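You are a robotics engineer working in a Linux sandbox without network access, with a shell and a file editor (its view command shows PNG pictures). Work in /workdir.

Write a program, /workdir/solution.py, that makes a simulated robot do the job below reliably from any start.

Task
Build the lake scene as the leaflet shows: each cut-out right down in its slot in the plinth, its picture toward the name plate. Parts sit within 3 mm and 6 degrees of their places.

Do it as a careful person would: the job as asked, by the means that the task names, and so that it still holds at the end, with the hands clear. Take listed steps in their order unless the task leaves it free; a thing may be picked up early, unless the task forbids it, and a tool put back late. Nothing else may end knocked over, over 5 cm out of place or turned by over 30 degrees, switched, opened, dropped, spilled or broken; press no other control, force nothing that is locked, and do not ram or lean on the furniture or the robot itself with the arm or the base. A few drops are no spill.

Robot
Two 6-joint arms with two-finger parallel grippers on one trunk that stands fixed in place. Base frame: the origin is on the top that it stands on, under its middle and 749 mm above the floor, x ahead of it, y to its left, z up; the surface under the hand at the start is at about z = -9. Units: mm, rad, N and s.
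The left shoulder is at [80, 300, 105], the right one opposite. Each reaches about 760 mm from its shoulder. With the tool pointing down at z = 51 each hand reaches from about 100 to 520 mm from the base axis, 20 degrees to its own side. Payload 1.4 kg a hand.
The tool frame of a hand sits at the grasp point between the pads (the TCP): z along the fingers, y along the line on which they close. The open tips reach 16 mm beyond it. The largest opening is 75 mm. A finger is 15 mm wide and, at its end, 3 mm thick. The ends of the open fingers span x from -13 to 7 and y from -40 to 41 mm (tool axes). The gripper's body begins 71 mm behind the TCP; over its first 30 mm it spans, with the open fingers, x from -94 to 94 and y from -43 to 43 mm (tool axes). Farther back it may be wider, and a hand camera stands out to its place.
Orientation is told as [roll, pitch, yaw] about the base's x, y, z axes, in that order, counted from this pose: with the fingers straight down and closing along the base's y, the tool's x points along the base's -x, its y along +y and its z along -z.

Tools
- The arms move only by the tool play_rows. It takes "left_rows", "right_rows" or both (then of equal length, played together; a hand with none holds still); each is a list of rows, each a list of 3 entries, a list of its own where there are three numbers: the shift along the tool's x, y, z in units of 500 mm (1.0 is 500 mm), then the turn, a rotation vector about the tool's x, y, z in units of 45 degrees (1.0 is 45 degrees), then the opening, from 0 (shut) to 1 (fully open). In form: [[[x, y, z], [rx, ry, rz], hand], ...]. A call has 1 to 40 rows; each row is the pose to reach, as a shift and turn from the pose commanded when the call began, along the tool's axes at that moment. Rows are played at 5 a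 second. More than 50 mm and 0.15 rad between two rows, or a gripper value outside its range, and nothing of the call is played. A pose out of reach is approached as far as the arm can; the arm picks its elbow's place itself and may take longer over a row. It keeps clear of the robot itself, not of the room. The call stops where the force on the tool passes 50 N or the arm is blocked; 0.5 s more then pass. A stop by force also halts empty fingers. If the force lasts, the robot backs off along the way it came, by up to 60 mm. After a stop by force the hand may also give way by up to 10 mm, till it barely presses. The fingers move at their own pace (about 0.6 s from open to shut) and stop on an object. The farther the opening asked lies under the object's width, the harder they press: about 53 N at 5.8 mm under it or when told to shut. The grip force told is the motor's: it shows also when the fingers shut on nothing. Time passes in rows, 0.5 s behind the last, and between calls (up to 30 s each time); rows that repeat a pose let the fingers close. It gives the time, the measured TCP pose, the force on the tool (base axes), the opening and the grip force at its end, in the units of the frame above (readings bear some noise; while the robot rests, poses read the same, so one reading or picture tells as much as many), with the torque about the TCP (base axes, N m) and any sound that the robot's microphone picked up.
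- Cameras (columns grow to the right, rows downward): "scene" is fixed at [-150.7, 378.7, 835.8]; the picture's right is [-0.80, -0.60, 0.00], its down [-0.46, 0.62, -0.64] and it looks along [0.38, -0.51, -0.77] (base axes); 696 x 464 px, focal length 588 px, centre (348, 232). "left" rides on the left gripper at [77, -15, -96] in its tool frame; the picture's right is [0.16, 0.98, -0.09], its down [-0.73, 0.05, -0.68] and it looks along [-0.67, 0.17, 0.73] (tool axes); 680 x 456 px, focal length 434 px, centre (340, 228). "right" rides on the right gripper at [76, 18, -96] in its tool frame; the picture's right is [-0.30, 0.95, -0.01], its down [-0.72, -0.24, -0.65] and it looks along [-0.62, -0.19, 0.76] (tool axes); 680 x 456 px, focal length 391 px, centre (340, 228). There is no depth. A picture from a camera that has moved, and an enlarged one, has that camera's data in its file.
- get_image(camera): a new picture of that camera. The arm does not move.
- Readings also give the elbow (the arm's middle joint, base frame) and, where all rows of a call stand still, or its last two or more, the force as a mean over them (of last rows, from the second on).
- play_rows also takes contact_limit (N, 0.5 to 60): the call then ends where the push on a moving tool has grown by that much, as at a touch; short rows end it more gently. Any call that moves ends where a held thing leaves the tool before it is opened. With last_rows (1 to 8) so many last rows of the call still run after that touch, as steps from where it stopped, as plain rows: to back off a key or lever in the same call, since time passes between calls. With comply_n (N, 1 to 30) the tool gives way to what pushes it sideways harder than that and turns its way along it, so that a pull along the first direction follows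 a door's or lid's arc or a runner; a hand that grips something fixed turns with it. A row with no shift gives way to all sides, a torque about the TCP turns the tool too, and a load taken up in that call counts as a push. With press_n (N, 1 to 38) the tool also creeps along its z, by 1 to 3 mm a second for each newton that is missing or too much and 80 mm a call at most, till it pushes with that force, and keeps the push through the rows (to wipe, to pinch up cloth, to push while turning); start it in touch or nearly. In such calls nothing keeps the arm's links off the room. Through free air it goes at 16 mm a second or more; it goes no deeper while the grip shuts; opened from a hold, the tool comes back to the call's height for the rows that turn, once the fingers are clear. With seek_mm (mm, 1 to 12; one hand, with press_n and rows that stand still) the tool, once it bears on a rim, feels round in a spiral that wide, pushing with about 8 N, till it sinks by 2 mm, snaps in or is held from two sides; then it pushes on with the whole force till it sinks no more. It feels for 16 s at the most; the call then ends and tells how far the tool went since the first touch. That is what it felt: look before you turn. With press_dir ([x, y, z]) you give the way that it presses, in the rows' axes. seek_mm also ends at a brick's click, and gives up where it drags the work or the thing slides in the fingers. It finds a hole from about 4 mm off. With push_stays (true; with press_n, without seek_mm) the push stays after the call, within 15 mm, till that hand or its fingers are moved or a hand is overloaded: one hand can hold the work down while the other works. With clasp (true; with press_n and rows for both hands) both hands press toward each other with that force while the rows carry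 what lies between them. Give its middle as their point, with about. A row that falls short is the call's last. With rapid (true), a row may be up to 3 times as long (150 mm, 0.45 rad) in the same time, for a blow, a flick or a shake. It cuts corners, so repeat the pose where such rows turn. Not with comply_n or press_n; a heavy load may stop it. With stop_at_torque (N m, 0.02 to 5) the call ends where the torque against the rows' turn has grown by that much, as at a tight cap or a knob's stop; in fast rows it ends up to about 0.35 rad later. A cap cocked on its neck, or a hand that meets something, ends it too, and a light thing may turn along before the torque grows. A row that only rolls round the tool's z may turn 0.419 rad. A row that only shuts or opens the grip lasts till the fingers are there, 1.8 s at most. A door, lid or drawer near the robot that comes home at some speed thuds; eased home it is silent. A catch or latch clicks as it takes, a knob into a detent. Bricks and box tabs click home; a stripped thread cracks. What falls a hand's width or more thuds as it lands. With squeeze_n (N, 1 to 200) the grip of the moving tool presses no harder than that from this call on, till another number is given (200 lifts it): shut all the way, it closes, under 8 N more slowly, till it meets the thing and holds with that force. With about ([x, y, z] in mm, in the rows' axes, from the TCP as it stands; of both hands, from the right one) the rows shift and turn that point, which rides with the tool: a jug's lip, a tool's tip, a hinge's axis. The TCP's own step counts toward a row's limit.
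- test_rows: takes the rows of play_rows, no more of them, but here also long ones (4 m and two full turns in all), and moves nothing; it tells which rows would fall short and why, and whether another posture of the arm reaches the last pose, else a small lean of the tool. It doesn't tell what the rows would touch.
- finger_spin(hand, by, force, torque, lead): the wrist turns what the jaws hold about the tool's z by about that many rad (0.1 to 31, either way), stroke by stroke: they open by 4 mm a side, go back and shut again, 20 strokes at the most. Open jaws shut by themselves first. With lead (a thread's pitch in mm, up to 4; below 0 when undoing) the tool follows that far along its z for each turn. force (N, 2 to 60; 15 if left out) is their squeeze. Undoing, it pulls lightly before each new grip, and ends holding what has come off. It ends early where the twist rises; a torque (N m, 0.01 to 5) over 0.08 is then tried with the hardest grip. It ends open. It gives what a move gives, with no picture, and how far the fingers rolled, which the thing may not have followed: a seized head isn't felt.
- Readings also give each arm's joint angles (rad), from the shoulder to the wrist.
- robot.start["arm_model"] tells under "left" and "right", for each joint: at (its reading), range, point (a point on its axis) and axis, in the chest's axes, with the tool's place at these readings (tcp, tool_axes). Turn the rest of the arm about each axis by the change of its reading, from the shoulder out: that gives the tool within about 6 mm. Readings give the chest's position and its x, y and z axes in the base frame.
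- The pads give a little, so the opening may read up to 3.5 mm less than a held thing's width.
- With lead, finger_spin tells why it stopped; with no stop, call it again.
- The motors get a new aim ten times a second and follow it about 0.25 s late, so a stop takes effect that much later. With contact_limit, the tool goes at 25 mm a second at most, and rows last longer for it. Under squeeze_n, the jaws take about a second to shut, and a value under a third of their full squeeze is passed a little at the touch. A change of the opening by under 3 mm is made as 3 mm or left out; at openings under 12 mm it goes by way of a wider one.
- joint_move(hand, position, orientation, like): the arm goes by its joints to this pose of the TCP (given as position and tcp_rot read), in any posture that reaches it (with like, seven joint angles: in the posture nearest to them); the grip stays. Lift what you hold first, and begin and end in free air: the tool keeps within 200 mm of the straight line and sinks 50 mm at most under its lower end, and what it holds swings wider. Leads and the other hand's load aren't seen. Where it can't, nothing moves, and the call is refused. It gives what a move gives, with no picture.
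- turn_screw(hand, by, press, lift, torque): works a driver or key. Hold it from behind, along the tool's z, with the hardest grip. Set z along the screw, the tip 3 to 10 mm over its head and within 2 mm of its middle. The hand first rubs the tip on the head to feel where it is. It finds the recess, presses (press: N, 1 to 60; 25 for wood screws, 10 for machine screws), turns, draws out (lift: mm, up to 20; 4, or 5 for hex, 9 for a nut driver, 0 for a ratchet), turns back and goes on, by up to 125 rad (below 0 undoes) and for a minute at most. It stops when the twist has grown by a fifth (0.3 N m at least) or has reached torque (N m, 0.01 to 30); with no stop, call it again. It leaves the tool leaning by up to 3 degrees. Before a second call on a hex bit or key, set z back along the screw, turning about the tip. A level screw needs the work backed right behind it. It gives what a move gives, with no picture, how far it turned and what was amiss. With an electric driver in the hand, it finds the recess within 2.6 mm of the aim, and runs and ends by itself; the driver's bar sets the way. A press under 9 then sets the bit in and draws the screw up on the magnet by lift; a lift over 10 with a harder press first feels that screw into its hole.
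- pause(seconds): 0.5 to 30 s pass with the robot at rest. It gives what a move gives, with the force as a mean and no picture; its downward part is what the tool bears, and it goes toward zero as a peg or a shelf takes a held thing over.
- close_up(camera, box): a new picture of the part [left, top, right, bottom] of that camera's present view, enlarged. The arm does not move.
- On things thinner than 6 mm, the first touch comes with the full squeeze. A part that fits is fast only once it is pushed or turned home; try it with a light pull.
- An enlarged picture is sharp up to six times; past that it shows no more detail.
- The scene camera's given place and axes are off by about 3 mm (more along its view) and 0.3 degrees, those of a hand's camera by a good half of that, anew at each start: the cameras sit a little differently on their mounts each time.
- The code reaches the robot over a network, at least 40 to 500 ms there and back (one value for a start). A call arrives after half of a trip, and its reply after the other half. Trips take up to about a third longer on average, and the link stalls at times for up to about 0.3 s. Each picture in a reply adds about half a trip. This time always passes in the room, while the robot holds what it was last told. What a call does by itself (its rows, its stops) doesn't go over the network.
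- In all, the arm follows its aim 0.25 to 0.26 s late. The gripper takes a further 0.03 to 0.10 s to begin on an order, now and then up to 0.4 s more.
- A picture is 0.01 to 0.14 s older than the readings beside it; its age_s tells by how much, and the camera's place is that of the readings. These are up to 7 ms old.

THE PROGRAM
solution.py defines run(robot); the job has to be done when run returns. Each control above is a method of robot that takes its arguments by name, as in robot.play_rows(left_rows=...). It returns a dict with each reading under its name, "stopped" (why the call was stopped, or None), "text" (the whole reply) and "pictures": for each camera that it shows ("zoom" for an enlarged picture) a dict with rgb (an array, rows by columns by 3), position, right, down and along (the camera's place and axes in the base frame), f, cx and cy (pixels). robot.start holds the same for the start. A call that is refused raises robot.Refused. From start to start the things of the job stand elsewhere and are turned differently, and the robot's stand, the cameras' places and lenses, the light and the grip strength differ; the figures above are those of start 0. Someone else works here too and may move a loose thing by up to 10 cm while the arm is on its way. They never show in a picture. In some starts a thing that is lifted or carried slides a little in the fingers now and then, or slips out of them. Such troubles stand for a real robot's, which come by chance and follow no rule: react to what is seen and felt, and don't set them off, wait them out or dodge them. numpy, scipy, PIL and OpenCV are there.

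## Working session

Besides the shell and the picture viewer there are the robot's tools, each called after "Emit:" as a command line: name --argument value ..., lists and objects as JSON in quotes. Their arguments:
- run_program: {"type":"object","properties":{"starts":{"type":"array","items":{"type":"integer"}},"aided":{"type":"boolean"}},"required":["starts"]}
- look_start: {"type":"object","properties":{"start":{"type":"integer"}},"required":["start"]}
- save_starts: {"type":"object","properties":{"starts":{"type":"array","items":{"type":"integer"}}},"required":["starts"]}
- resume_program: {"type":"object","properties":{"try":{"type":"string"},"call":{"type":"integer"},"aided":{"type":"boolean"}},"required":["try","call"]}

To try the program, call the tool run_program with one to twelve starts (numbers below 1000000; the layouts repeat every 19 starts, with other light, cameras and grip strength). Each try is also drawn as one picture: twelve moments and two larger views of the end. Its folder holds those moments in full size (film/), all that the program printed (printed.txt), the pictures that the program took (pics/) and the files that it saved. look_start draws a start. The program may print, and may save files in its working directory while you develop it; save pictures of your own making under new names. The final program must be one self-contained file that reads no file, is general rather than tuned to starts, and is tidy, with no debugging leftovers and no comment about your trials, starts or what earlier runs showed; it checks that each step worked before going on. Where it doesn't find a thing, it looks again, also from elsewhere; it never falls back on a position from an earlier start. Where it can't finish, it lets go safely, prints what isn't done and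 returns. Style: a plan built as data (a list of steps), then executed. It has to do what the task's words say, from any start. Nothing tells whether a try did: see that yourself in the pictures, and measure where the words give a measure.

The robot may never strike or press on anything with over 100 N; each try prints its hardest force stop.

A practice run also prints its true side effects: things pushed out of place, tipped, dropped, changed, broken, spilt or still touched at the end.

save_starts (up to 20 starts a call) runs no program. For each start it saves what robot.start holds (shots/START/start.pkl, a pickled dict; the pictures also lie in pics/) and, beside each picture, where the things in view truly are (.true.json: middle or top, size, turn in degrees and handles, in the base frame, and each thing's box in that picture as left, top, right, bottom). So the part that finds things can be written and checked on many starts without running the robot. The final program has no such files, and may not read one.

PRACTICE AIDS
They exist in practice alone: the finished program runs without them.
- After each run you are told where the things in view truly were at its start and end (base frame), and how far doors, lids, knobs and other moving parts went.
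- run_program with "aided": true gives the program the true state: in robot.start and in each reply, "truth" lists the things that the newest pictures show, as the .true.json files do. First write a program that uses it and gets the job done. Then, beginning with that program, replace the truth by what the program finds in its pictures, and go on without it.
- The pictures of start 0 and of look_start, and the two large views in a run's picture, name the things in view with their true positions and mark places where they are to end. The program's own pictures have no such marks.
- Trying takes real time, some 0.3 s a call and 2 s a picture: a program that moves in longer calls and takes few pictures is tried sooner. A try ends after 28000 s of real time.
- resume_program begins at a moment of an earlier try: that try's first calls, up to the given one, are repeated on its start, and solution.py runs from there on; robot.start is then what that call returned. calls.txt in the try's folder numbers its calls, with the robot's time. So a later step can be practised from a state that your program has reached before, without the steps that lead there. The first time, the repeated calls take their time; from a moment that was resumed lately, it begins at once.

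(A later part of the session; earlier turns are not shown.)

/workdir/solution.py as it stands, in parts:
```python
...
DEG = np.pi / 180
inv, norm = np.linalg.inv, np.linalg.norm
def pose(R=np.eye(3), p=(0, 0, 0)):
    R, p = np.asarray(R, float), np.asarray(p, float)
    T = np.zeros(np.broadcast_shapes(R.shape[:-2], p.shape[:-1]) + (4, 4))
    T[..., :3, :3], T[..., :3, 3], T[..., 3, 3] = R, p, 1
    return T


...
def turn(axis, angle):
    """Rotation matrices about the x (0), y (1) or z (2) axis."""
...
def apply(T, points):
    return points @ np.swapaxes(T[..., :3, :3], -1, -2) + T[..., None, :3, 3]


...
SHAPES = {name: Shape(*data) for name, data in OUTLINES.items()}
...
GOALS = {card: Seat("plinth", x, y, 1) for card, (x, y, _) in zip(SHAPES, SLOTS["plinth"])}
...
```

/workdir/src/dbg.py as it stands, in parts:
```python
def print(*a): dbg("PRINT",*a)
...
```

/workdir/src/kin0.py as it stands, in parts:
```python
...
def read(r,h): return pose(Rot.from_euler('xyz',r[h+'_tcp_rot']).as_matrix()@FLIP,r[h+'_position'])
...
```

Emit:
run_program --starts '[85,86,87,88,89,90,91,92,93,94,95,96]' --aided false

```text
start 85: the program ran to its end; ended at 575 s after 351 calls; force stops 0; side effects: none; picture: runs/023_start85/film.png
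truly, at the start (base frame, mm): slotted plinth middle [310.0, 8.0, 16.0], turned -88.0 degrees; sky cut-out middle [392.0, -245.0, 70.0], turned -90.0 degrees; mountain cut-out middle [343.0, -246.0, 54.0], turned 90.0 degrees; hill cut-out middle [388.0, 217.0, 37.0], turned 90.0 degrees; maple cut-out middle [343.0, 169.0, 58.0], turned -90.0 degrees; pine cut-out middle [341.0, 265.0, 54.0], turned 90.0 degrees; lake cut-out middle [294.0, 216.0, 24.0], turned 90.0 degrees; boat cut-out middle [249.0, -202.0, 42.0], turned 90.0 degrees; swan cut-out middle [246.0, 261.0, 32.0], turned -90.0 degrees; reed cut-out middle [296.0, -295.0, 32.0], turned 90.0 degrees; tent cut-out middle [247.0, 172.0, 28.0], turned 90.0 degrees; lake scene work board middle [318.0, -15.0, 5.0], turned -90.0 degrees; lake scene leaflet middle [585.0, -10.0, 117.0], turned -97.0 degrees; label feeder middle [163.0, -705.0, 31.0], turned -90.0 degrees
truly, at the end (base frame, mm): slotted plinth middle [310.0, 8.0, 16.0], turned -88.0 degrees; sky cut-out middle [372.0, 10.0, 82.0], turned -88.0 degrees; mountain cut-out middle [351.0, 9.0, 66.0], turned -88.0 degrees; hill cut-out middle [330.0, 8.0, 49.0], turned -88.0 degrees; maple cut-out middle [308.0, 65.0, 70.0], turned -88.0 degrees; lake cut-out middle [289.0, 8.0, 36.0], turned -88.0 degrees; boat cut-out middle [268.0, 26.0, 54.0], turned -88.0 degrees; label middle [115.0, -706.0, 69.0], turned -90.0 degrees; label feeder middle [163.0, -705.0, 31.0], turned -90.0 degrees
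The lake scene is built.

start 86: the program ran to its end; ended at 612 s after 332 calls; force stops 0; side effects: none; picture: runs/023_start86/film.png
truly, at the start (base frame, mm): slotted plinth middle [276.0, -69.0, 22.0], turned 150.0 degrees; sky cut-out middle [391.0, -288.0, 76.0], turned -90.0 degrees; mountain cut-out middle [341.0, -288.0, 60.0], turned 90.0 degrees; hill cut-out middle [391.0, 180.0, 43.0], turned 90.0 degrees; maple cut-out middle [345.0, 133.0, 65.0], turned -90.0 degrees; pine cut-out middle [343.0, 230.0, 60.0], turned 90.0 degrees; lake cut-out middle [295.0, 181.0, 30.0], turned 90.0 degrees; boat cut-out middle [246.0, -243.0, 48.0], turned 90.0 degrees; swan cut-out middle [248.0, 227.0, 38.0], turned -90.0 degrees; reed cut-out middle [293.0, -338.0, 38.0], turned 90.0 degrees; tent cut-out middle [247.0, 136.0, 33.0], turned 90.0 degrees; brush pot middle [325.0, 400.0, 47.0], turned 68.0 degrees; gold mist bottle middle [184.0, -485.0, 69.0], turned 45.0 degrees; lake scene work board middle [318.0, -54.0, 11.0], turned -90.0 degrees; lake scene leaflet middle [569.0, -58.0, 135.0], turned -88.0 degrees; glue bottle middle [651.0, -417.0, 87.0], turned -140.0 degrees
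truly, at the end (base frame, mm): slotted plinth middle [276.0, -69.0, 22.0], turned 150.0 degrees; sky cut-out middle [244.0, -123.0, 88.0], turned 150.0 degrees; mountain cut-out middle [255.0, -105.0, 72.0], turned 150.0 degrees; hill cut-out middle [265.0, -87.0, 55.0], turned 150.0 degrees; maple cut-out middle [326.0, -98.0, 77.0], turned 151.0 degrees; pine cut-out middle [220.0, -37.0, 72.0], turned 150.0 degrees; lake cut-out middle [286.0, -50.0, 42.0], turned 150.0 degrees; boat cut-out middle [314.0, -42.0, 60.0], turned 150.0 degrees; swan cut-out middle [273.0, -19.0, 50.0], turned 150.0 degrees; reed cut-out middle [360.0, -45.0, 50.0], turned 150.0 degrees; tent cut-out middle [255.0, 16.0, 45.0], turned 150.0 degrees; gold mist bottle middle [184.0, -485.0, 69.0], turned 45.0 degrees; brush pot middle [325.0, 400.0, 47.0], turned 68.0 degrees; label middle [109.0, -743.0, 75.0], turned -90.0 degrees; label feeder middle [157.0, -743.0, 37.0], turned -90.0 degrees
The lake scene is built.

start 87: the program ran to its end; ended at 745 s after 412 calls; force stops 0; side effects: none; picture: runs/023_start87/film.png
truly, at the start (base frame, mm): slotted plinth middle [287.0, -22.0, 13.0], turned -81.0 degrees; sky cut-out middle [388.0, -284.0, 68.0], turned -88.0 degrees; mountain cut-out middle [342.0, -286.0, 52.0], turned 92.0 degrees; hill cut-out middle [376.0, 182.0, 35.0], turned 92.0 degrees; maple cut-out middle [332.0, 133.0, 57.0], turned -88.0 degrees; pine cut-out middle [327.0, 230.0, 52.0], turned 92.0 degrees; lake cut-out middle [281.0, 179.0, 22.0], turned 92.0 degrees; boat cut-out middle [246.0, -244.0, 40.0], turned 92.0 degrees; swan cut-out middle [232.0, 224.0, 30.0], turned -88.0 degrees; reed cut-out middle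 [296.0, -337.0, 30.0], turned 92.0 degrees; tent cut-out middle [235.0, 133.0, 25.0], turned 92.0 degrees; lake scene work board middle [312.0, -53.0, 3.0], turned -88.0 degrees; gold mist bottle middle [175.0, -477.0, 61.0], turned -74.0 degrees; lake scene leaflet middle [559.0, 27.0, 116.0], turned -83.0 degrees
truly, at the end (base frame, mm): slotted plinth middle [287.0, -22.0, 13.0], turned -81.0 degrees; sky cut-out middle [348.0, -12.0, 80.0], turned -81.0 degrees; mountain cut-out middle [328.0, -16.0, 64.0], turned -81.0 degrees; hill cut-out middle [307.0, -19.0, 47.0], turned -81.0 degrees; maple cut-out middle [278.0, 35.0, 68.0], turned -81.0 degrees; pine cut-out middle [296.0, -85.0, 64.0], turned -81.0 degrees; lake cut-out middle [266.0, -25.0, 34.0], turned -81.0 degrees; boat cut-out middle [242.0, -9.0, 52.0], turned -81.0 degrees; swan cut-out middle [250.0, -55.0, 42.0], turned -81.0 degrees; reed cut-out middle [215.0, 29.0, 42.0], turned -81.0 degrees; tent cut-out middle [234.0, -90.0, 37.0], turned -81.0 degrees; gold mist bottle middle [175.0, -477.0, 61.0], turned -74.0 degrees; label middle [124.0, -749.0, 67.0], turned -88.0 degrees; label feeder middle [172.0, -748.0, 29.0], turned -88.0 degrees
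The lake scene is built.

start 88: the program ran to its end; ended at 626 s after 349 calls; force stops 0; side effects: none; picture: runs/023_start88/film.png
truly, at the start (base frame, mm): slotted plinth middle [276.0, 27.0, 12.0], turned 149.0 degrees; sky cut-out middle [389.0, -202.0, 65.0], turned -89.0 degrees; mountain cut-out middle [379.0, 243.0, 49.0], turned -89.0 degrees; hill cut-out middle [342.0, -203.0, 33.0], turned -89.0 degrees; maple cut-out middle [336.0, 197.0, 54.0], turned -89.0 degrees; pine cut-out middle [332.0, 290.0, 49.0], turned 91.0 degrees; lake cut-out middle [288.0, 241.0, 21.0], turned 91.0 degrees; boat cut-out middle [250.0, -162.0, 38.0], turned 91.0 degrees; swan cut-out middle [241.0, 284.0, 28.0], turned -89.0 degrees; reed cut-out middle [297.0, -251.0, 29.0], turned 91.0 degrees; glue bottle middle [411.0, 475.0, 79.0], turned -22.0 degrees; lake scene leaflet middle [579.0, 70.0, 133.0], turned -83.0 degrees; lake scene work board middle [315.0, 19.0, 2.0], turned -89.0 degrees; gold mist bottle middle [630.0, -262.0, 61.0], turned -134.0 degrees; label feeder middle [169.0, -674.0, 29.0], turned -89.0 degrees; label middle [121.0, -675.0, 67.0], turned -89.0 degrees
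truly, at the end (base frame, mm): slotted plinth middle [276.0, 27.0, 12.0], turned 149.0 degrees; sky cut-out middle [244.0, -24.0, 76.0], turned 149.0 degrees; mountain cut-out middle [254.0, -9.0, 61.0], turned 149.0 degrees; hill cut-out middle [265.0, 10.0, 45.0], turned 149.0 degrees; maple cut-out middle [323.0, -2.0, 65.0], turned 149.0 degrees; pine cut-out middle [224.0, 59.0, 61.0], turned 149.0 degrees; lake cut-out middle [286.0, 44.0, 32.0], turned 149.0 degrees; boat cut-out middle [313.0, 51.0, 49.0], turned 149.0 degrees; swan cut-out middle [275.0, 74.0, 40.0], turned 149.0 degrees; reed cut-out middle [357.0, 48.0, 40.0], turned 149.0 degrees; tent cut-out middle [258.0, 108.0, 35.0], turned 149.0 degrees; label middle [121.0, -675.0, 67.0], turned -89.0 degrees; label feeder middle [169.0, -674.0, 29.0], turned -89.0 degrees; glue bottle middle [411.0, 475.0, 79.0], turned -22.0 degrees
The lake scene is built.

start 89: the program ran to its end; ended at 604 s after 432 calls; force stops 0; side effects: none; picture: runs/023_start89/film.png
truly, at the start (base frame, mm): slotted plinth middle [268.0, -57.0, 18.0], turned -104.0 degrees; sky cut-out middle [340.0, -310.0, 69.0], turned -96.0 degrees; mountain cut-out middle [380.0, 128.0, 54.0], turned 84.0 degrees; hill cut-out middle [292.0, -306.0, 38.0], turned 84.0 degrees; maple cut-out middle [333.0, 87.0, 58.0], turned -96.0 degrees; pine cut-out middle [340.0, 179.0, 54.0], turned 84.0 degrees; lake cut-out middle [291.0, 137.0, 26.0], turned 84.0 degrees; boat cut-out middle [207.0, -255.0, 43.0], turned 84.0 degrees; swan cut-out middle [250.0, 184.0, 33.0], turned -96.0 degrees; reed cut-out middle [243.0, -348.0, 33.0], turned 84.0 degrees; tent cut-out middle [242.0, 99.0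, 29.0], turned 84.0 degrees; lake scene work board middle [292.0, -84.0, 8.0], turned -96.0 degrees; lake scene leaflet middle [573.0, -5.0, 129.0], turned -110.0 degrees
truly, at the end (base frame, mm): slotted plinth middle [268.0, -57.0, 18.0], turned -104.0 degrees; sky cut-out middle [325.0, -72.0, 80.0], turned -104.0 degrees; mountain cut-out middle [306.0, -67.0, 65.0], turned -104.0 degrees; hill cut-out middle [287.0, -62.0, 49.0], turned -104.0 degrees; maple cut-out middle [281.0, -5.0, 69.0], turned -104.0 degrees; pine cut-out middle [254.0, -115.0, 65.0], turned -104.0 degrees; lake cut-out middle [249.0, -53.0, 37.0], turned -104.0 degrees; boat cut-out middle [235.0, -30.0, 54.0], turned -104.0 degrees; swan cut-out middle [224.0, -73.0, 45.0], turned -104.0 degrees; reed cut-out middle [224.0, 13.0, 45.0], turned -103.0 degrees; tent cut-out middle [198.0, -98.0, 40.0], turned -104.0 degrees; label feeder middle [66.0, -756.0, 34.0], turned -96.0 degrees
The lake scene is built.

start 90: the program ran to its end; ended at 603 s after 363 calls; force stops 0; side effects: none; picture: runs/023_start90/film.png
truly, at the start (base frame, mm): slotted plinth middle [313.0, -43.0, 19.0], turned -92.0 degrees; sky cut-out middle [384.0, -246.0, 71.0], turned -89.0 degrees; mountain cut-out middle [337.0, -247.0, 56.0], turned 91.0 degrees; hill cut-out middle [375.0, 195.0, 40.0], turned 91.0 degrees; maple cut-out middle [332.0, 149.0, 60.0], turned -89.0 degrees; lake cut-out middle [285.0, 193.0, 28.0], turned 91.0 degrees; boat cut-out middle [246.0, -206.0, 45.0], turned 91.0 degrees; swan cut-out middle [239.0, 236.0, 35.0], turned -89.0 degrees; reed cut-out middle [293.0, -295.0, 35.0], turned 91.0 degrees; tent cut-out middle [240.0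, 150.0, 31.0], turned 91.0 degrees; mat cleaner bottle middle [503.0, 191.0, 68.0], turned 51.0 degrees; lake scene leaflet middle [570.0, -119.0, 133.0], turned -84.0 degrees; gold mist bottle middle [261.0, -494.0, 68.0], turned 135.0 degrees; lake scene work board middle [311.0, -27.0, 9.0], turned -89.0 degrees
truly, at the end (base frame, mm): slotted plinth middle [314.0, -43.0, 19.0], turned -92.0 degrees; sky cut-out middle [373.0, -46.0, 82.0], turned -92.0 degrees; mountain cut-out middle [353.0, -45.0, 67.0], turned -92.0 degrees; hill cut-out middle [333.0, -45.0, 51.0], turned -92.0 degrees; maple cut-out middle [316.0, 11.0, 71.0], turned -92.0 degrees; pine cut-out middle [312.0, -104.0, 67.0], turned -92.0 degrees; lake cut-out middle [294.0, -42.0, 39.0], turned -92.0 degrees; boat cut-out middle [275.0, -23.0, 56.0], turned -92.0 degrees; swan cut-out middle [273.0, -67.0, 47.0], turned -92.0 degrees; reed cut-out middle [257.0, 16.0, 46.0], turned -92.0 degrees; tent cut-out middle [253.0, -98.0, 42.0], turned -92.0 degrees; gold mist bottle middle [261.0, -494.0, 68.0], turned 135.0 degrees; label middle [115.0, -720.0, 74.0], turned -89.0 degrees; label feeder middle [163.0, -719.0, 36.0], turned -89.0 degrees
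The lake scene is built.

start 91: the program ran to its end; ended at 628 s after 376 calls; force stops 0; side effects: none; picture: runs/023_start91/film.png
truly, at the start (base frame, mm): slotted plinth middle [265.0, -23.0, 16.0], turned 2.0 degrees; sky cut-out middle [359.0, -255.0, 68.0], turned -95.0 degrees; mountain cut-out middle [393.0, 186.0, 53.0], turned -95.0 degrees; hill cut-out middle [312.0, -251.0, 37.0], turned -95.0 degrees; maple cut-out middle [346.0, 144.0, 57.0], turned -95.0 degrees; pine cut-out middle [352.0, 236.0, 52.0], turned 85.0 degrees; lake cut-out middle [303.0, 193.0, 24.0], turned 85.0 degrees; boat cut-out middle [225.0, -202.0, 41.0], turned 85.0 degrees; swan cut-out middle [261.0, 240.0, 32.0], turned -95.0 degrees; reed cut-out middle [263.0, -294.0, 32.0], turned 85.0 degrees; tent cut-out middle [254.0, 155.0, 27.0], turned 85.0 degrees; mat cleaner bottle middle [354.0, 376.0, 64.0], turned 112.0 degrees; glue bottle middle [394.0, -523.0, 82.0], turned -171.0 degrees; lake scene leaflet middle [545.0, -99.0, 128.0], turned -101.0 degrees; brush pot middle [229.0, 453.0, 42.0], turned 150.0 degrees; lake scene work board middle [307.0, -29.0, 6.0], turned -95.0 degrees
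truly, at the end (base frame, mm): slotted plinth middle [264.0, -23.0, 16.0], turned 1.0 degrees; sky cut-out middle [263.0, 36.0, 79.0], turned 1.0 degrees; mountain cut-out middle [264.0, 15.0, 64.0], turned 1.0 degrees; hill cut-out middle [263.0, -3.0, 48.0], turned 1.0 degrees; maple cut-out middle [210.0, -24.0, 68.0], turned 1.0 degrees; pine cut-out middle [324.0, -22.0, 64.0], turned 2.0 degrees; lake cut-out middle [264.0, -43.0, 36.0], turned 1.0 degrees; boat cut-out middle [246.0, -63.0, 53.0], turned 1.0 degrees; swan cut-out middle [290.0, -62.0, 43.0], turned 1.0 degrees; reed cut-out middle [206.0, -84.0, 43.0], turned 1.0 degrees; tent cut-out middle [322.0, -81.0, 39.0], turned 1.0 degrees; brush pot middle [229.0, 453.0, 42.0], turned 150.0 degrees; mat cleaner bottle middle [354.0, 376.0, 64.0], turned 112.0 degrees
The lake scene is built.

start 92: the program ran to its end; ended at 651 s after 436 calls; force stops 0; side effects: none; picture: runs/023_start92/film.png
truly, at the start (base frame, mm): slotted plinth middle [273.0, -158.0, 16.0], turned -97.0 degrees; sky cut-out middle [333.0, -387.0, 70.0], turned -96.0 degrees; mountain cut-out middle [283.0, -382.0, 54.0], turned 84.0 degrees; hill cut-out middle [378.0, 78.0, 37.0], turned 84.0 degrees; maple cut-out middle [328.0, 35.0, 59.0], turned -96.0 degrees; pine cut-out middle [336.0, 132.0, 54.0], turned 84.0 degrees; lake cut-out middle [283.0, 88.0, 24.0], turned 84.0 degrees; boat cut-out middle [193.0, -327.0, 43.0], turned 84.0 degrees; swan cut-out middle [241.0, 138.0, 32.0], turned -96.0 degrees; reed cut-out middle [231.0, -426.0, 33.0], turned 84.0 degrees; tent cut-out middle [231.0, 48.0, 28.0], turned 84.0 degrees; mat cleaner bottle middle [532.0, 254.0, 63.0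], turned 19.0 degrees; brush pot middle [87.0, -624.0, 41.0], turned 61.0 degrees; label feeder middle [54.0, -817.0, 31.0], turned -96.0 degrees; label middle [7.0, -812.0, 69.0], turned -96.0 degrees; lake scene leaflet middle [537.0, -284.0, 132.0], turned -99.0 degrees
truly, at the end (base frame, mm): slotted plinth middle [273.0, -158.0, 16.0], turned -97.0 degrees; sky cut-out middle [335.0, -166.0, 82.0], turned -97.0 degrees; mountain cut-out middle [315.0, -163.0, 66.0], turned -97.0 degrees; hill cut-out middle [294.0, -161.0, 49.0], turned -97.0 degrees; maple cut-out middle [280.0, -101.0, 71.0], turned -97.0 degrees; pine cut-out middle [266.0, -221.0, 66.0], turned -97.0 degrees; lake cut-out middle [253.0, -155.0, 36.0], turned -97.0 degrees; boat cut-out middle [234.0, -133.0, 54.0], turned -97.0 degrees; swan cut-out middle [229.0, -179.0, 45.0], turned -97.0 degrees; reed cut-out middle [218.0, -90.0, 44.0], turned -97.0 degrees; tent cut-out middle [204.0, -210.0, 40.0], turned -97.0 degrees; brush pot middle [87.0, -624.0, 41.0], turned 61.0 degrees; label middle [7.0, -812.0, 69.0], turned -96.0 degrees; label feeder middle [54.0, -817.0, 31.0], turned -96.0 degrees
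The lake scene is built.

start 93: the program ran to its end; ended at 581 s after 376 calls; force stops 0; side effects: none; picture: runs/023_start93/film.png
truly, at the start (base frame, mm): slotted plinth middle [284.0, -36.0, 16.0], turned 130.0 degrees; sky cut-out middle [351.0, -281.0, 71.0], turned -93.0 degrees; mountain cut-out middle [375.0, 186.0, 55.0], turned -93.0 degrees; hill cut-out middle [301.0, -279.0, 38.0], turned -93.0 degrees; maple cut-out middle [326.0, 141.0, 60.0], turned -93.0 degrees; pine cut-out middle [330.0, 239.0, 55.0], turned 87.0 degrees; lake cut-out middle [280.0, 192.0, 25.0], turned 87.0 degrees; swan cut-out middle [235.0, 240.0, 33.0], turned -93.0 degrees; reed cut-out middle [251.0, -326.0, 33.0], turned 87.0 degrees; tent cut-out middle [229.0, 150.0, 28.0], turned 87.0 degrees; glue bottle middle [353.0, -485.0, 81.0], turned 6.0 degrees; lake scene work board middle [291.0, -44.0, 6.0], turned -93.0 degrees; lake scene leaflet middle [555.0, 14.0, 120.0], turned -89.0 degrees
truly, at the end (base frame, mm): slotted plinth middle [284.0, -36.0, 16.0], turned 130.0 degrees; sky cut-out middle [235.0, -75.0, 83.0], turned 130.0 degrees; mountain cut-out middle [252.0, -63.0, 67.0], turned 130.0 degrees; hill cut-out middle [267.0, -48.0, 50.0], turned 129.0 degrees; maple cut-out middle [321.0, -80.0, 72.0], turned 129.0 degrees; pine cut-out middle [243.0, 13.0, 67.0], turned 130.0 degrees; lake cut-out middle [300.0, -22.0, 37.0], turned 130.0 degrees; boat cut-out middle [329.0, -24.0, 55.0], turned 129.0 degrees; swan cut-out middle [299.0, 12.0, 45.0], turned 130.0 degrees; reed cut-out middle [372.0, -43.0, 45.0], turned 129.0 degrees; tent cut-out middle [294.0, 50.0, 40.0], turned 129.0 degrees; glue bottle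 middle [353.0, -485.0, 81.0], turned 6.0 degrees; label middle [46.0, -721.0, 69.0], turned -93.0 degrees; label feeder middle [94.0, -724.0, 31.0], turned -93.0 degrees
The lake scene is built.

start 94: the program ran to its end; ended at 541 s after 324 calls; force stops 0; side effects: none; picture: runs/023_start94/film.png
truly, at the start (base frame, mm): slotted plinth middle [287.0, -48.0, 16.0], turned 172.0 degrees; sky cut-out middle [380.0, -269.0, 70.0], turned -88.0 degrees; hill cut-out middle [361.0, 191.0, 38.0], turned 92.0 degrees; maple cut-out middle [317.0, 142.0, 59.0], turned -88.0 degrees; pine cut-out middle [312.0, 238.0, 54.0], turned 92.0 degrees; lake cut-out middle [267.0, 187.0, 25.0], turned 92.0 degrees; boat cut-out middle [236.0, -230.0, 42.0], turned 92.0 degrees; swan cut-out middle [219.0, 231.0, 32.0], turned -88.0 degrees; tent cut-out middle [222.0, 141.0, 28.0], turned 92.0 degrees; brush pot middle [534.0, -452.0, 42.0], turned 63.0 degrees; lake scene leaflet middle [541.0, -95.0, 117.0], turned -92.0 degrees; glue bottle middle [224.0, -532.0, 82.0], turned 40.0 degrees; lake scene work board middle [300.0, -42.0, 6.0], turned -88.0 degrees
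truly, at the end (base frame, mm): slotted plinth middle [287.0, -48.0, 16.0], turned 172.0 degrees; sky cut-out middle [278.0, -111.0, 82.0], turned 172.0 degrees; mountain cut-out middle [282.0, -88.0, 66.0], turned 172.0 degrees; hill cut-out middle [284.0, -68.0, 49.0], turned 172.0 degrees; maple cut-out middle [343.0, -56.0, 70.0], turned 172.0 degrees; pine cut-out middle [225.0, -39.0, 66.0], turned 172.0 degrees; lake cut-out middle [290.0, -27.0, 36.0], turned 172.0 degrees; boat cut-out middle [312.0, -10.0, 54.0], turned 172.0 degrees; swan cut-out middle [267.0, -4.0, 44.0], turned 172.0 degrees; reed cut-out middle [356.0, 5.0, 44.0], turned 172.0 degrees; tent cut-out middle [238.0, 22.0, 40.0], turned 172.0 degrees; glue bottle middle [224.0, -532.0, 82.0], turned 40.0 degrees; label feeder middle [167.0, -737.0, 32.0], turned -88.0 degrees; brush pot middle [534.0, -452.0, 42.0], turned 63.0 degrees
The lake scene is built.

start 95: the program ran to its end; ended at 485 s after 320 calls; force stops 0; side effects: none; picture: runs/023_start95/film.png
truly, at the start (base frame, mm): slotted plinth middle [229.0, -66.0, 12.0], turned -27.0 degrees; sky cut-out middle [352.0, -268.0, 63.0], turned -85.0 degrees; mountain cut-out middle [305.0, -272.0, 49.0], turned 95.0 degrees; hill cut-out middle [309.0, 167.0, 33.0], turned 95.0 degrees; maple cut-out middle [270.0, 119.0, 53.0], turned -85.0 degrees; pine cut-out middle [260.0, 209.0, 48.0], turned 95.0 degrees; lake cut-out middle [220.0, 159.0, 20.0], turned 95.0 degrees; boat cut-out middle [212.0, -239.0, 37.0], turned 95.0 degrees; swan cut-out middle [171.0, 198.0, 28.0], turned -85.0 degrees; reed cut-out middle [265.0, -323.0, 28.0], turned 95.0 degrees; tent cut-out middle [179.0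, 113.0, 23.0], turned 95.0 degrees; lake scene leaflet middle [535.0, -71.0, 121.0], turned -78.0 degrees; lake scene work board middle [262.0, -57.0, 2.0], turned -85.0 degrees
truly, at the end (base frame, mm): slotted plinth middle [229.0, -66.0, 12.0], turned -27.0 degrees; sky cut-out middle [257.0, -14.0, 75.0], turned -28.0 degrees; mountain cut-out middle [248.0, -32.0, 60.0], turned -27.0 degrees; hill cut-out middle [239.0, -49.0, 44.0], turned -27.0 degrees; maple cut-out middle [182.0, -42.0, 64.0], turned -27.0 degrees; pine cut-out middle [281.0, -95.0, 60.0], turned -27.0 degrees; lake cut-out middle [220.0, -83.0, 32.0], turned -27.0 degrees; boat cut-out middle [195.0, -92.0, 49.0], turned -27.0 degrees; swan cut-out middle [234.0, -112.0, 39.0], turned -28.0 degrees; reed cut-out middle [151.0, -92.0, 39.0], turned -27.0 degrees; tent cut-out middle [252.0, -144.0, 35.0], turned -27.0 degrees; label feeder middle [168.0, -758.0, 29.0], turned -85.0 degrees
The lake scene is built.

start 96: the program ran to its end; ended at 565 s after 341 calls; force stops 0; side effects: none; picture: runs/023_start96/film.png
truly, at the start (base frame, mm): slotted plinth middle [297.0, 17.0, 18.0], turned -95.0 degrees; sky cut-out middle [366.0, -218.0, 70.0], turned -91.0 degrees; mountain cut-out middle [318.0, -218.0, 55.0], turned 89.0 degrees; hill cut-out middle [372.0, 229.0, 38.0], turned 89.0 degrees; maple cut-out middle [327.0, 184.0, 59.0], turned -91.0 degrees; pine cut-out middle [327.0, 277.0, 54.0], turned 89.0 degrees; lake cut-out middle [281.0, 230.0, 26.0], turned 89.0 degrees; boat cut-out middle [228.0, -173.0, 43.0], turned 89.0 degrees; swan cut-out middle [236.0, 275.0, 33.0], turned -91.0 degrees; reed cut-out middle [272.0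, -264.0, 34.0], turned 89.0 degrees; tent cut-out middle [234.0, 188.0, 29.0], turned 89.0 degrees; gold mist bottle middle [307.0, -457.0, 66.0], turned 40.0 degrees; lake scene leaflet middle [548.0, 57.0, 119.0], turned -97.0 degrees; lake scene work board middle [300.0, 6.0, 8.0], turned -91.0 degrees
truly, at the end (base frame, mm): slotted plinth middle [298.0, 17.0, 18.0], turned -95.0 degrees; sky cut-out middle [357.0, 11.0, 81.0], turned -95.0 degrees; mountain cut-out middle [337.0, 13.0, 66.0], turned -95.0 degrees; hill cut-out middle [318.0, 15.0, 50.0], turned -95.0 degrees; maple cut-out middle [303.0, 72.0, 70.0], turned -95.0 degrees; pine cut-out middle [292.0, -44.0, 66.0], turned -95.0 degrees; reed cut-out middle [243.0, 81.0, 45.0], turned -95.0 degrees; gold mist bottle middle [307.0, -457.0, 66.0], turned 40.0 degrees
The lake scene is built.
```

```bash
cd /workdir && ls runs/023_start85 runs/023_start85/film; cat > chk.py <<'E'
# chk.py : rows "start | rack x y (hill-or-lake, sky) | plinth x y z yaw | cards"
import numpy as np, sys
exec(open('/workdir/solution.py').read())
names=list(SHAPES)
for line in sys.stdin:
    st,pl,*cs=line.split(';'); px,py,pz,yaw=map(float,pl.split())
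    C={n:np.array(list(map(float,c.split()))) for n,c in zip(names,cs) if c.strip()}
    def want(n):
        ol=SHAPES[n].outline;m=(ol.max(0)+ol.min(0))/2
        return np.array([GOALS[n].x+m[0],GOALS[n].y,m[1]+13.5])
    T=pose(turn(2,yaw*DEG),(px,py,pz));L={n:apply(inv(T),C[n][None,:3])[0] for n in C}
    k=[n for n in C if n!='sky'];s=sum(L[n]@want(n) for n in k)/sum(want(n)@want(n) for n in k)
    e={n:L[n]-s*want(n) for n in C};m=np.median([e[n] for n in k],0)*(1,1,0)
    print(st,f's={s:.3f} n={len(C)}',' '.join(f'{n[:3]}{norm(e[n]-m):.1f}' for n in C),'| sky',(e['sky']-m).round(1))
E
python3 chk.py <<'E'
85;310 8 16 -88;372 10 82;351 9 66;330 8 49;308 65 70;;289 8 36;268 26 54
86;276 -69 22 150;244 -123 88;255 -105 72;265 -87 55;326 -98 77;220 -37 72;286 -50 42;314 -42 60;273 -19 50;360 -45 50;255 16 45
87;287 -22 13 -81;348 -12 80;328 -16 64;307 -19 47;278 35 68;296 -85 64;266 -25 34;242 -9 52;250 -55 42;215 29 42;234 -90 37
88;276 27 12 149;244 -24 76;254 -9 61;265 10 45;323 -2 65;224 59 61;286 44 32;313 51 49;275 74 40;357 48 40;258 108 35
89;268 -57 18 -104;325 -72 80;306 -67 65;287 -62 49;281 -5 69;254 -115 65;249 -53 37;235 -30 54;224 -73 45;224 13 45;198 -98 40
90;314 -43 19 -92;373 -46 82;353 -45 67;333 -45 51;316 11 71;312 -104 67;294 -42 39;275 -23 56;273 -67 47;257 16 46;253 -98 42
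91;264 -23 16 1;263 36 79;264 15 64;263 -3 48;210 -24 68;324 -22 64;264 -43 36;246 -63 53;290 -62 43;206 -84 43;322 -81 39
92;273 -158 16 -97;335 -166 82;315 -163 66;294 -161 49;280 -101 71;266 -221 66;253 -155 36;234 -133 54;229 -179 45;218 -90 44;204 -210 40
93;284 -36 16 129.6;235 -75 83;252 -63 67;267 -48 50;321 -80 72;243 13 67;300 -22 37;329 -24 55;299 12 45;372 -43 45;294 50 40
94;287 -48 16 172;278 -111 82;282 -88 66;284 -68 49;343 -56 70;225 -39 66;290 -27 36;312 -10 54;267 -4 44;356 5 44;238 22 40
95;229 -66 12 -27.3;257 -14 75;248 -32 60;239 -49 44;182 -42 64;281 -95 60;220 -83 32;195 -92 49;234 -112 39;151 -92 39;252 -144 35
96;298 17 18 -95;357 11 81;337 13 66;318 15 50;303 72 70;292 -44 66;;;;243 81 45
E
```

```text
runs/023_start85:
calls.txt
film
film.png
pics
printed.txt
solution.py

runs/023_start85/film:
00_0s.png
01_25s.png
02_55s.png
03_93s.png
04_119s.png
05_149s.png
06_200s.png
07_251s.png
08_312s.png
09_388s.png
10_488s.png
11_575s.png
85 s=0.975 n=6 sky1.3 mou0.6 hil0.3 map0.4 lak1.2 boa0.1 | sky [-0.3  1.   0.7]
86 s=0.991 n=10 sky0.7 mou0.9 hil0.9 map0.5 pin0.8 lak0.7 boa0.9 swa0.6 ree1.0 ten1.1 | sky [-0.2  0.5 -0.4]
87 s=0.994 n=10 sky0.9 mou0.4 hil0.4 map0.7 pin0.7 lak0.7 boa0.4 swa0.5 ree0.7 ten0.8 | sky [-0.6 -0.5  0.4]
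88 s=0.954 n=10 sky1.0 mou1.9 hil0.8 map0.8 pin1.0 lak0.2 boa0.2 swa0.8 ree1.2 ten0.4 | sky [ 0.9 -0.2  0.1]
89 s=0.927 n=10 sky0.4 mou0.4 hil0.7 map0.4 pin0.5 lak0.3 boa0.2 swa0.7 ree1.4 ten0.7 | sky [-0.   0.4 -0.1]
90 s=0.939 n=10 sky0.2 mou0.4 hil0.5 map0.4 pin0.4 lak1.4 boa0.6 swa1.3 ree1.1 ten0.6 | sky [-0.1  0.2  0.1]
91 s=0.940 n=10 sky0.2 mou1.5 hil1.0 map1.1 pin0.3 lak0.8 boa0.5 swa0.1 ree0.8 ten0.8 | sky [-0.2 -0.1  0.1]
92 s=0.986 n=10 sky0.1 mou0.8 hil0.5 map0.5 pin0.5 lak1.0 boa0.8 swa0.8 ree1.5 ten0.9 | sky [ 0.   0.  -0.1]
93 s=0.998 n=10 sky0.4 mou1.2 hil0.8 map0.9 pin0.9 lak0.4 boa0.3 swa0.3 ree0.5 ten0.7 | sky [0.4 0.  0.2]
94 s=0.976 n=10 sky2.5 mou0.9 hil0.1 map0.8 pin0.2 lak0.6 boa0.4 swa0.6 ree0.5 ten0.9 | sky [-0.   2.4  0.6]
95 s=0.930 n=10 sky0.9 mou0.7 hil0.6 map1.3 pin2.0 lak1.3 boa0.9 swa0.7 ree0.4 ten0.7 | sky [0.2 0.6 0.7]
96 s=0.945 n=6 sky0.5 mou0.2 hil0.8 map0.7 pin0.5 ree0.6 | sky [ 0.4  0.3 -0.3]
```

View /workdir/runs/023_start85/film.png

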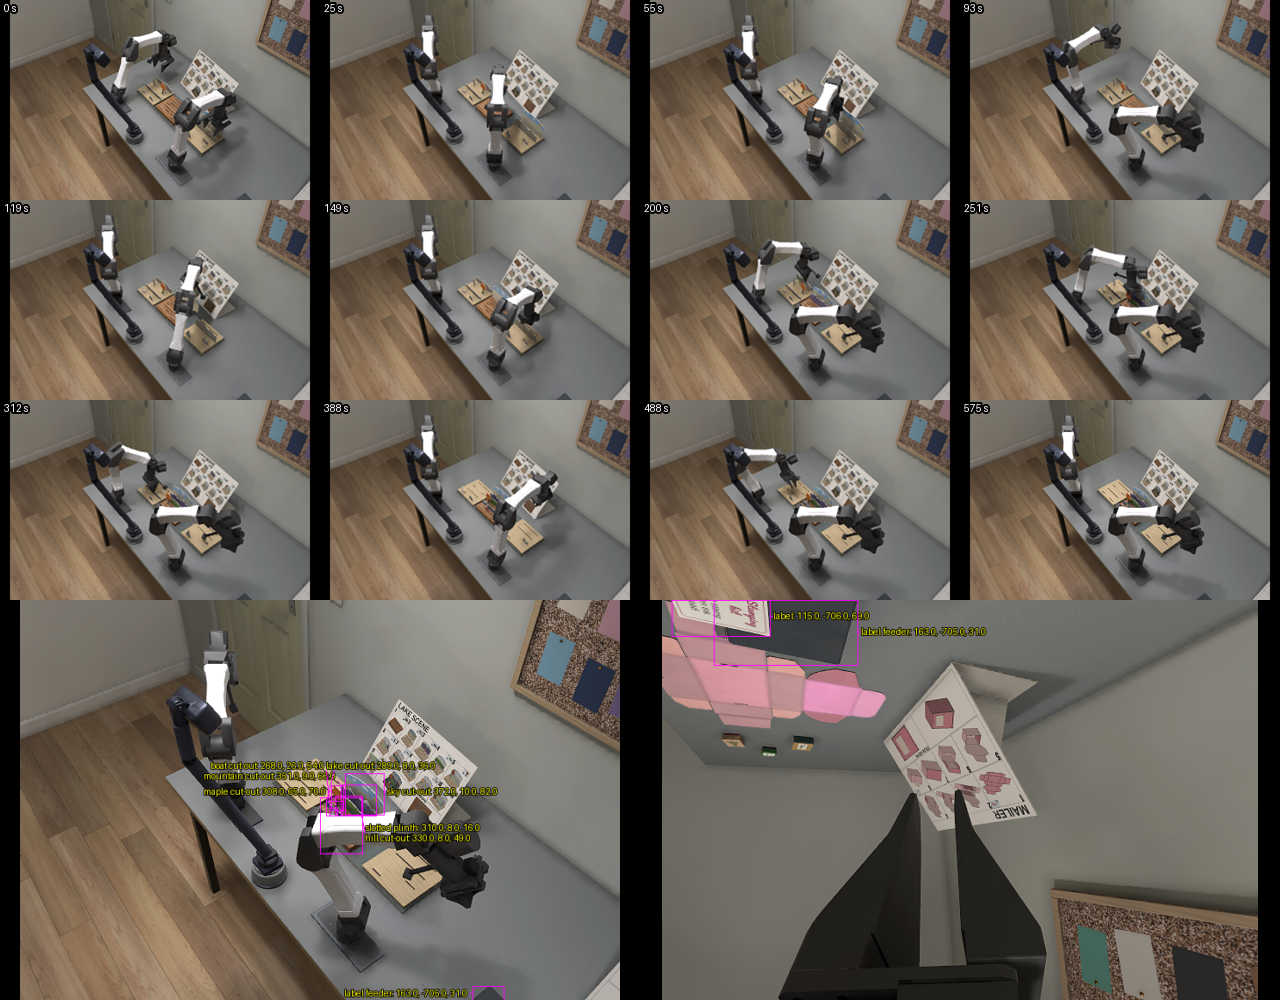

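View /workdir/runs/023_start96/film.png

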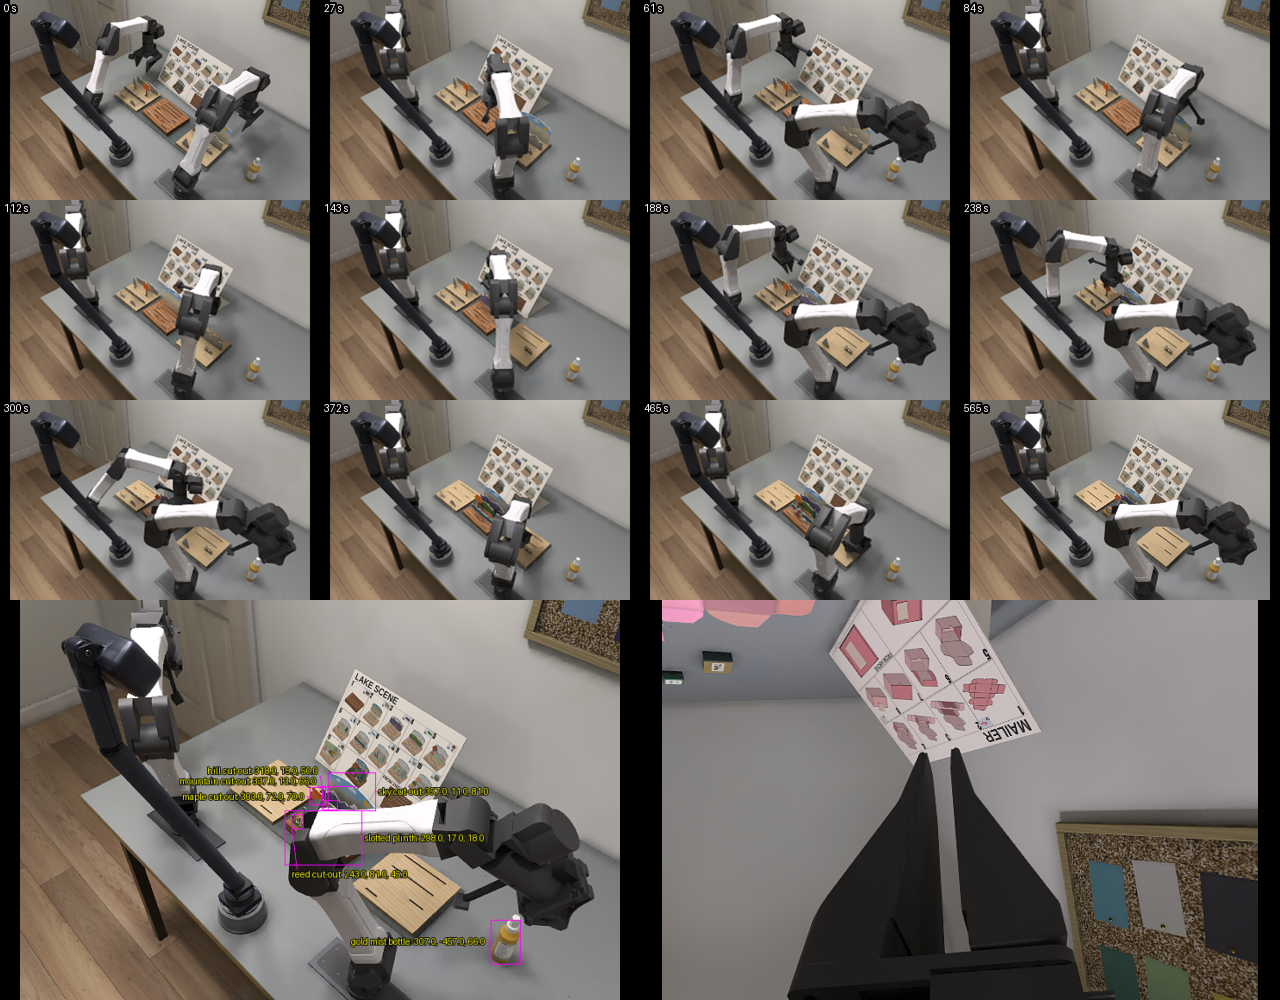

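```bash
cd /workdir && python3 - <<'E'
import glob,cv2,numpy as np
rows=[]
for s in (85,96):
    f=sorted(glob.glob(f'runs/023_start{s}/pics/*.png'));print(len(f),f[-4:])
    rows.append(np.hstack([cv2.imread(x) for x in (f[-1],f[-2])]))
cv2.imwrite('pics/m1.png',np.vstack(rows))
E
tail -5 runs/023_start85/calls.txt; tail -5 runs/023_start96/calls.txt; cp solution.py solution_v1_final.txt
```

```text
113 ['runs/023_start85/pics/383_right.png', 'runs/023_start85/pics/387_right.png', 'runs/023_start85/pics/389_right.png', 'runs/023_start85/pics/393_right.png']
108 ['runs/023_start96/pics/377_left.png', 'runs/023_start96/pics/379_left.png', 'runs/023_start96/pics/381_left.png', 'runs/023_start96/pics/383_left.png']
347 563.3 s play_rows
348 566.9 s play_rows
349 570.1 s play_rows
350 570.3 s get_image
351 575.4 s play_rows
337 555.3 s get_image
338 558.0 s play_rows
339 558.2 s get_image
340 561.7 s play_rows
341 564.7 s play_rows
```

View /workdir/pics/m1.png

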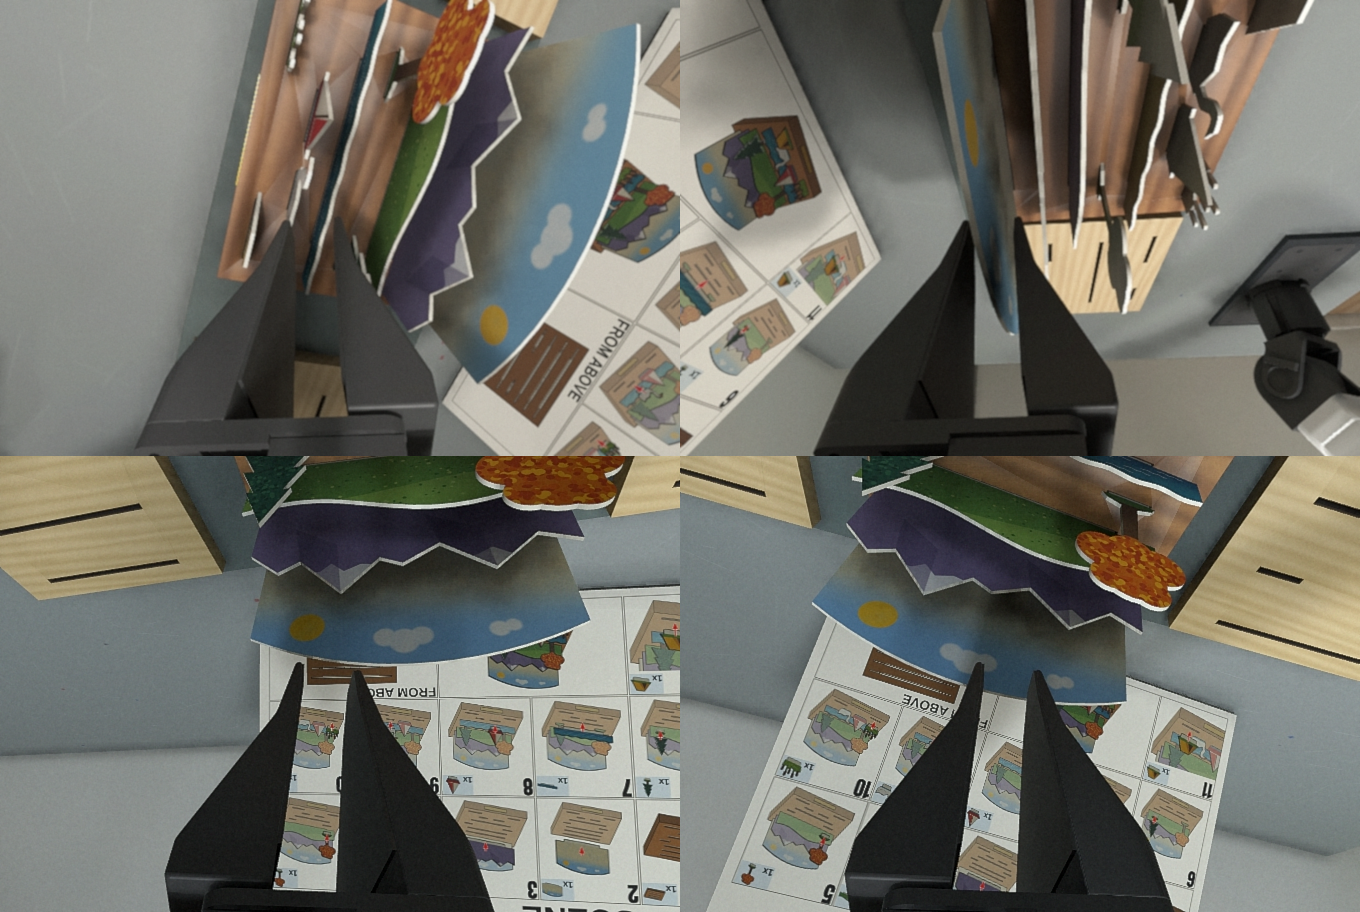

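```bash
cd /workdir && python3 - <<'E'
import glob,cv2,numpy as np
for s,a,b in ((85,-28,-8),(96,-12,-2)):
    f=sorted(glob.glob(f'runs/023_start{s}/pics/*.png'))[a:b]
    ims=[cv2.putText(cv2.resize(cv2.imread(x),(272,182)),x[-13:-4],(3,14),0,0.5,(0,255,255),1) for x in f]
    cv2.imwrite(f'pics/t{s}.png',np.vstack([np.hstack(ims[i:i+5]) for i in range(0,len(ims),5)]))
cv2.imwrite('pics/m1.png',np.vstack([cv2.imread('pics/t85.png'),cv2.imread('pics/t96.png')]))
E
```

```text
(no output)
```

View /workdir/pics/m1.png

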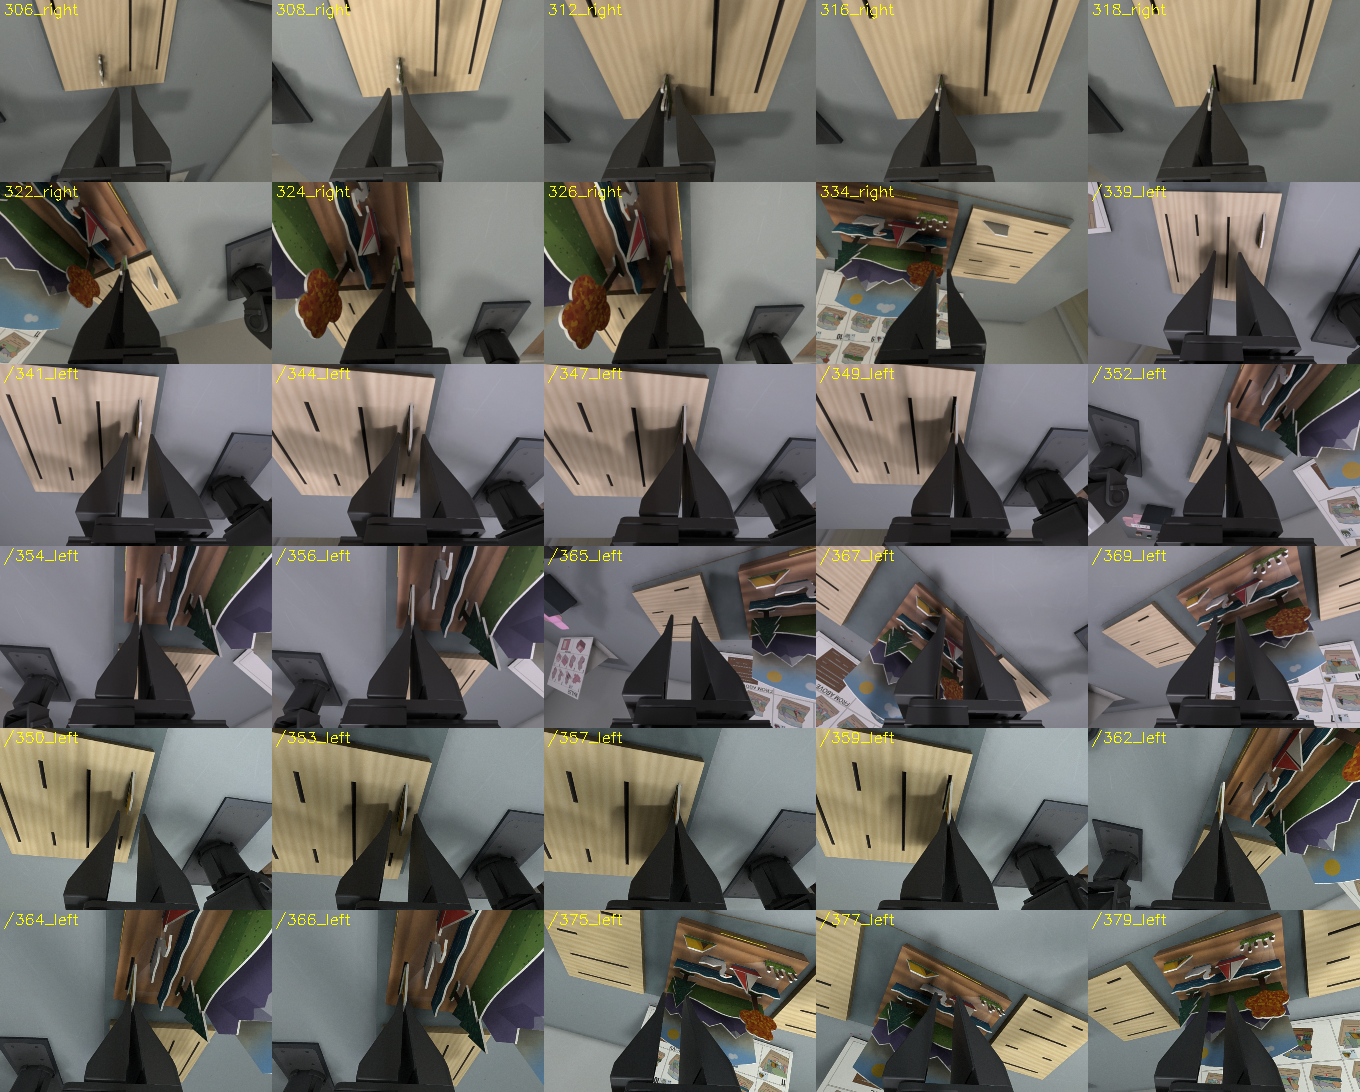

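```bash
cd /workdir && python3 - <<'E'
import cv2,numpy as np
a=cv2.imread('runs/023_start85/pics/369_left.png')[0:260,190:600]
b=cv2.imread('runs/023_start96/pics/379_left.png')[0:260,130:540]
cv2.imwrite('pics/m1.png',np.hstack([np.clip(cv2.resize(x,None,fx=1.7,fy=1.7,interpolation=cv2.INTER_CUBIC)*1.5,0,255).astype(np.uint8)[::-1,::-1] for x in (a,b)]))
E
```

```text
(no output)
```

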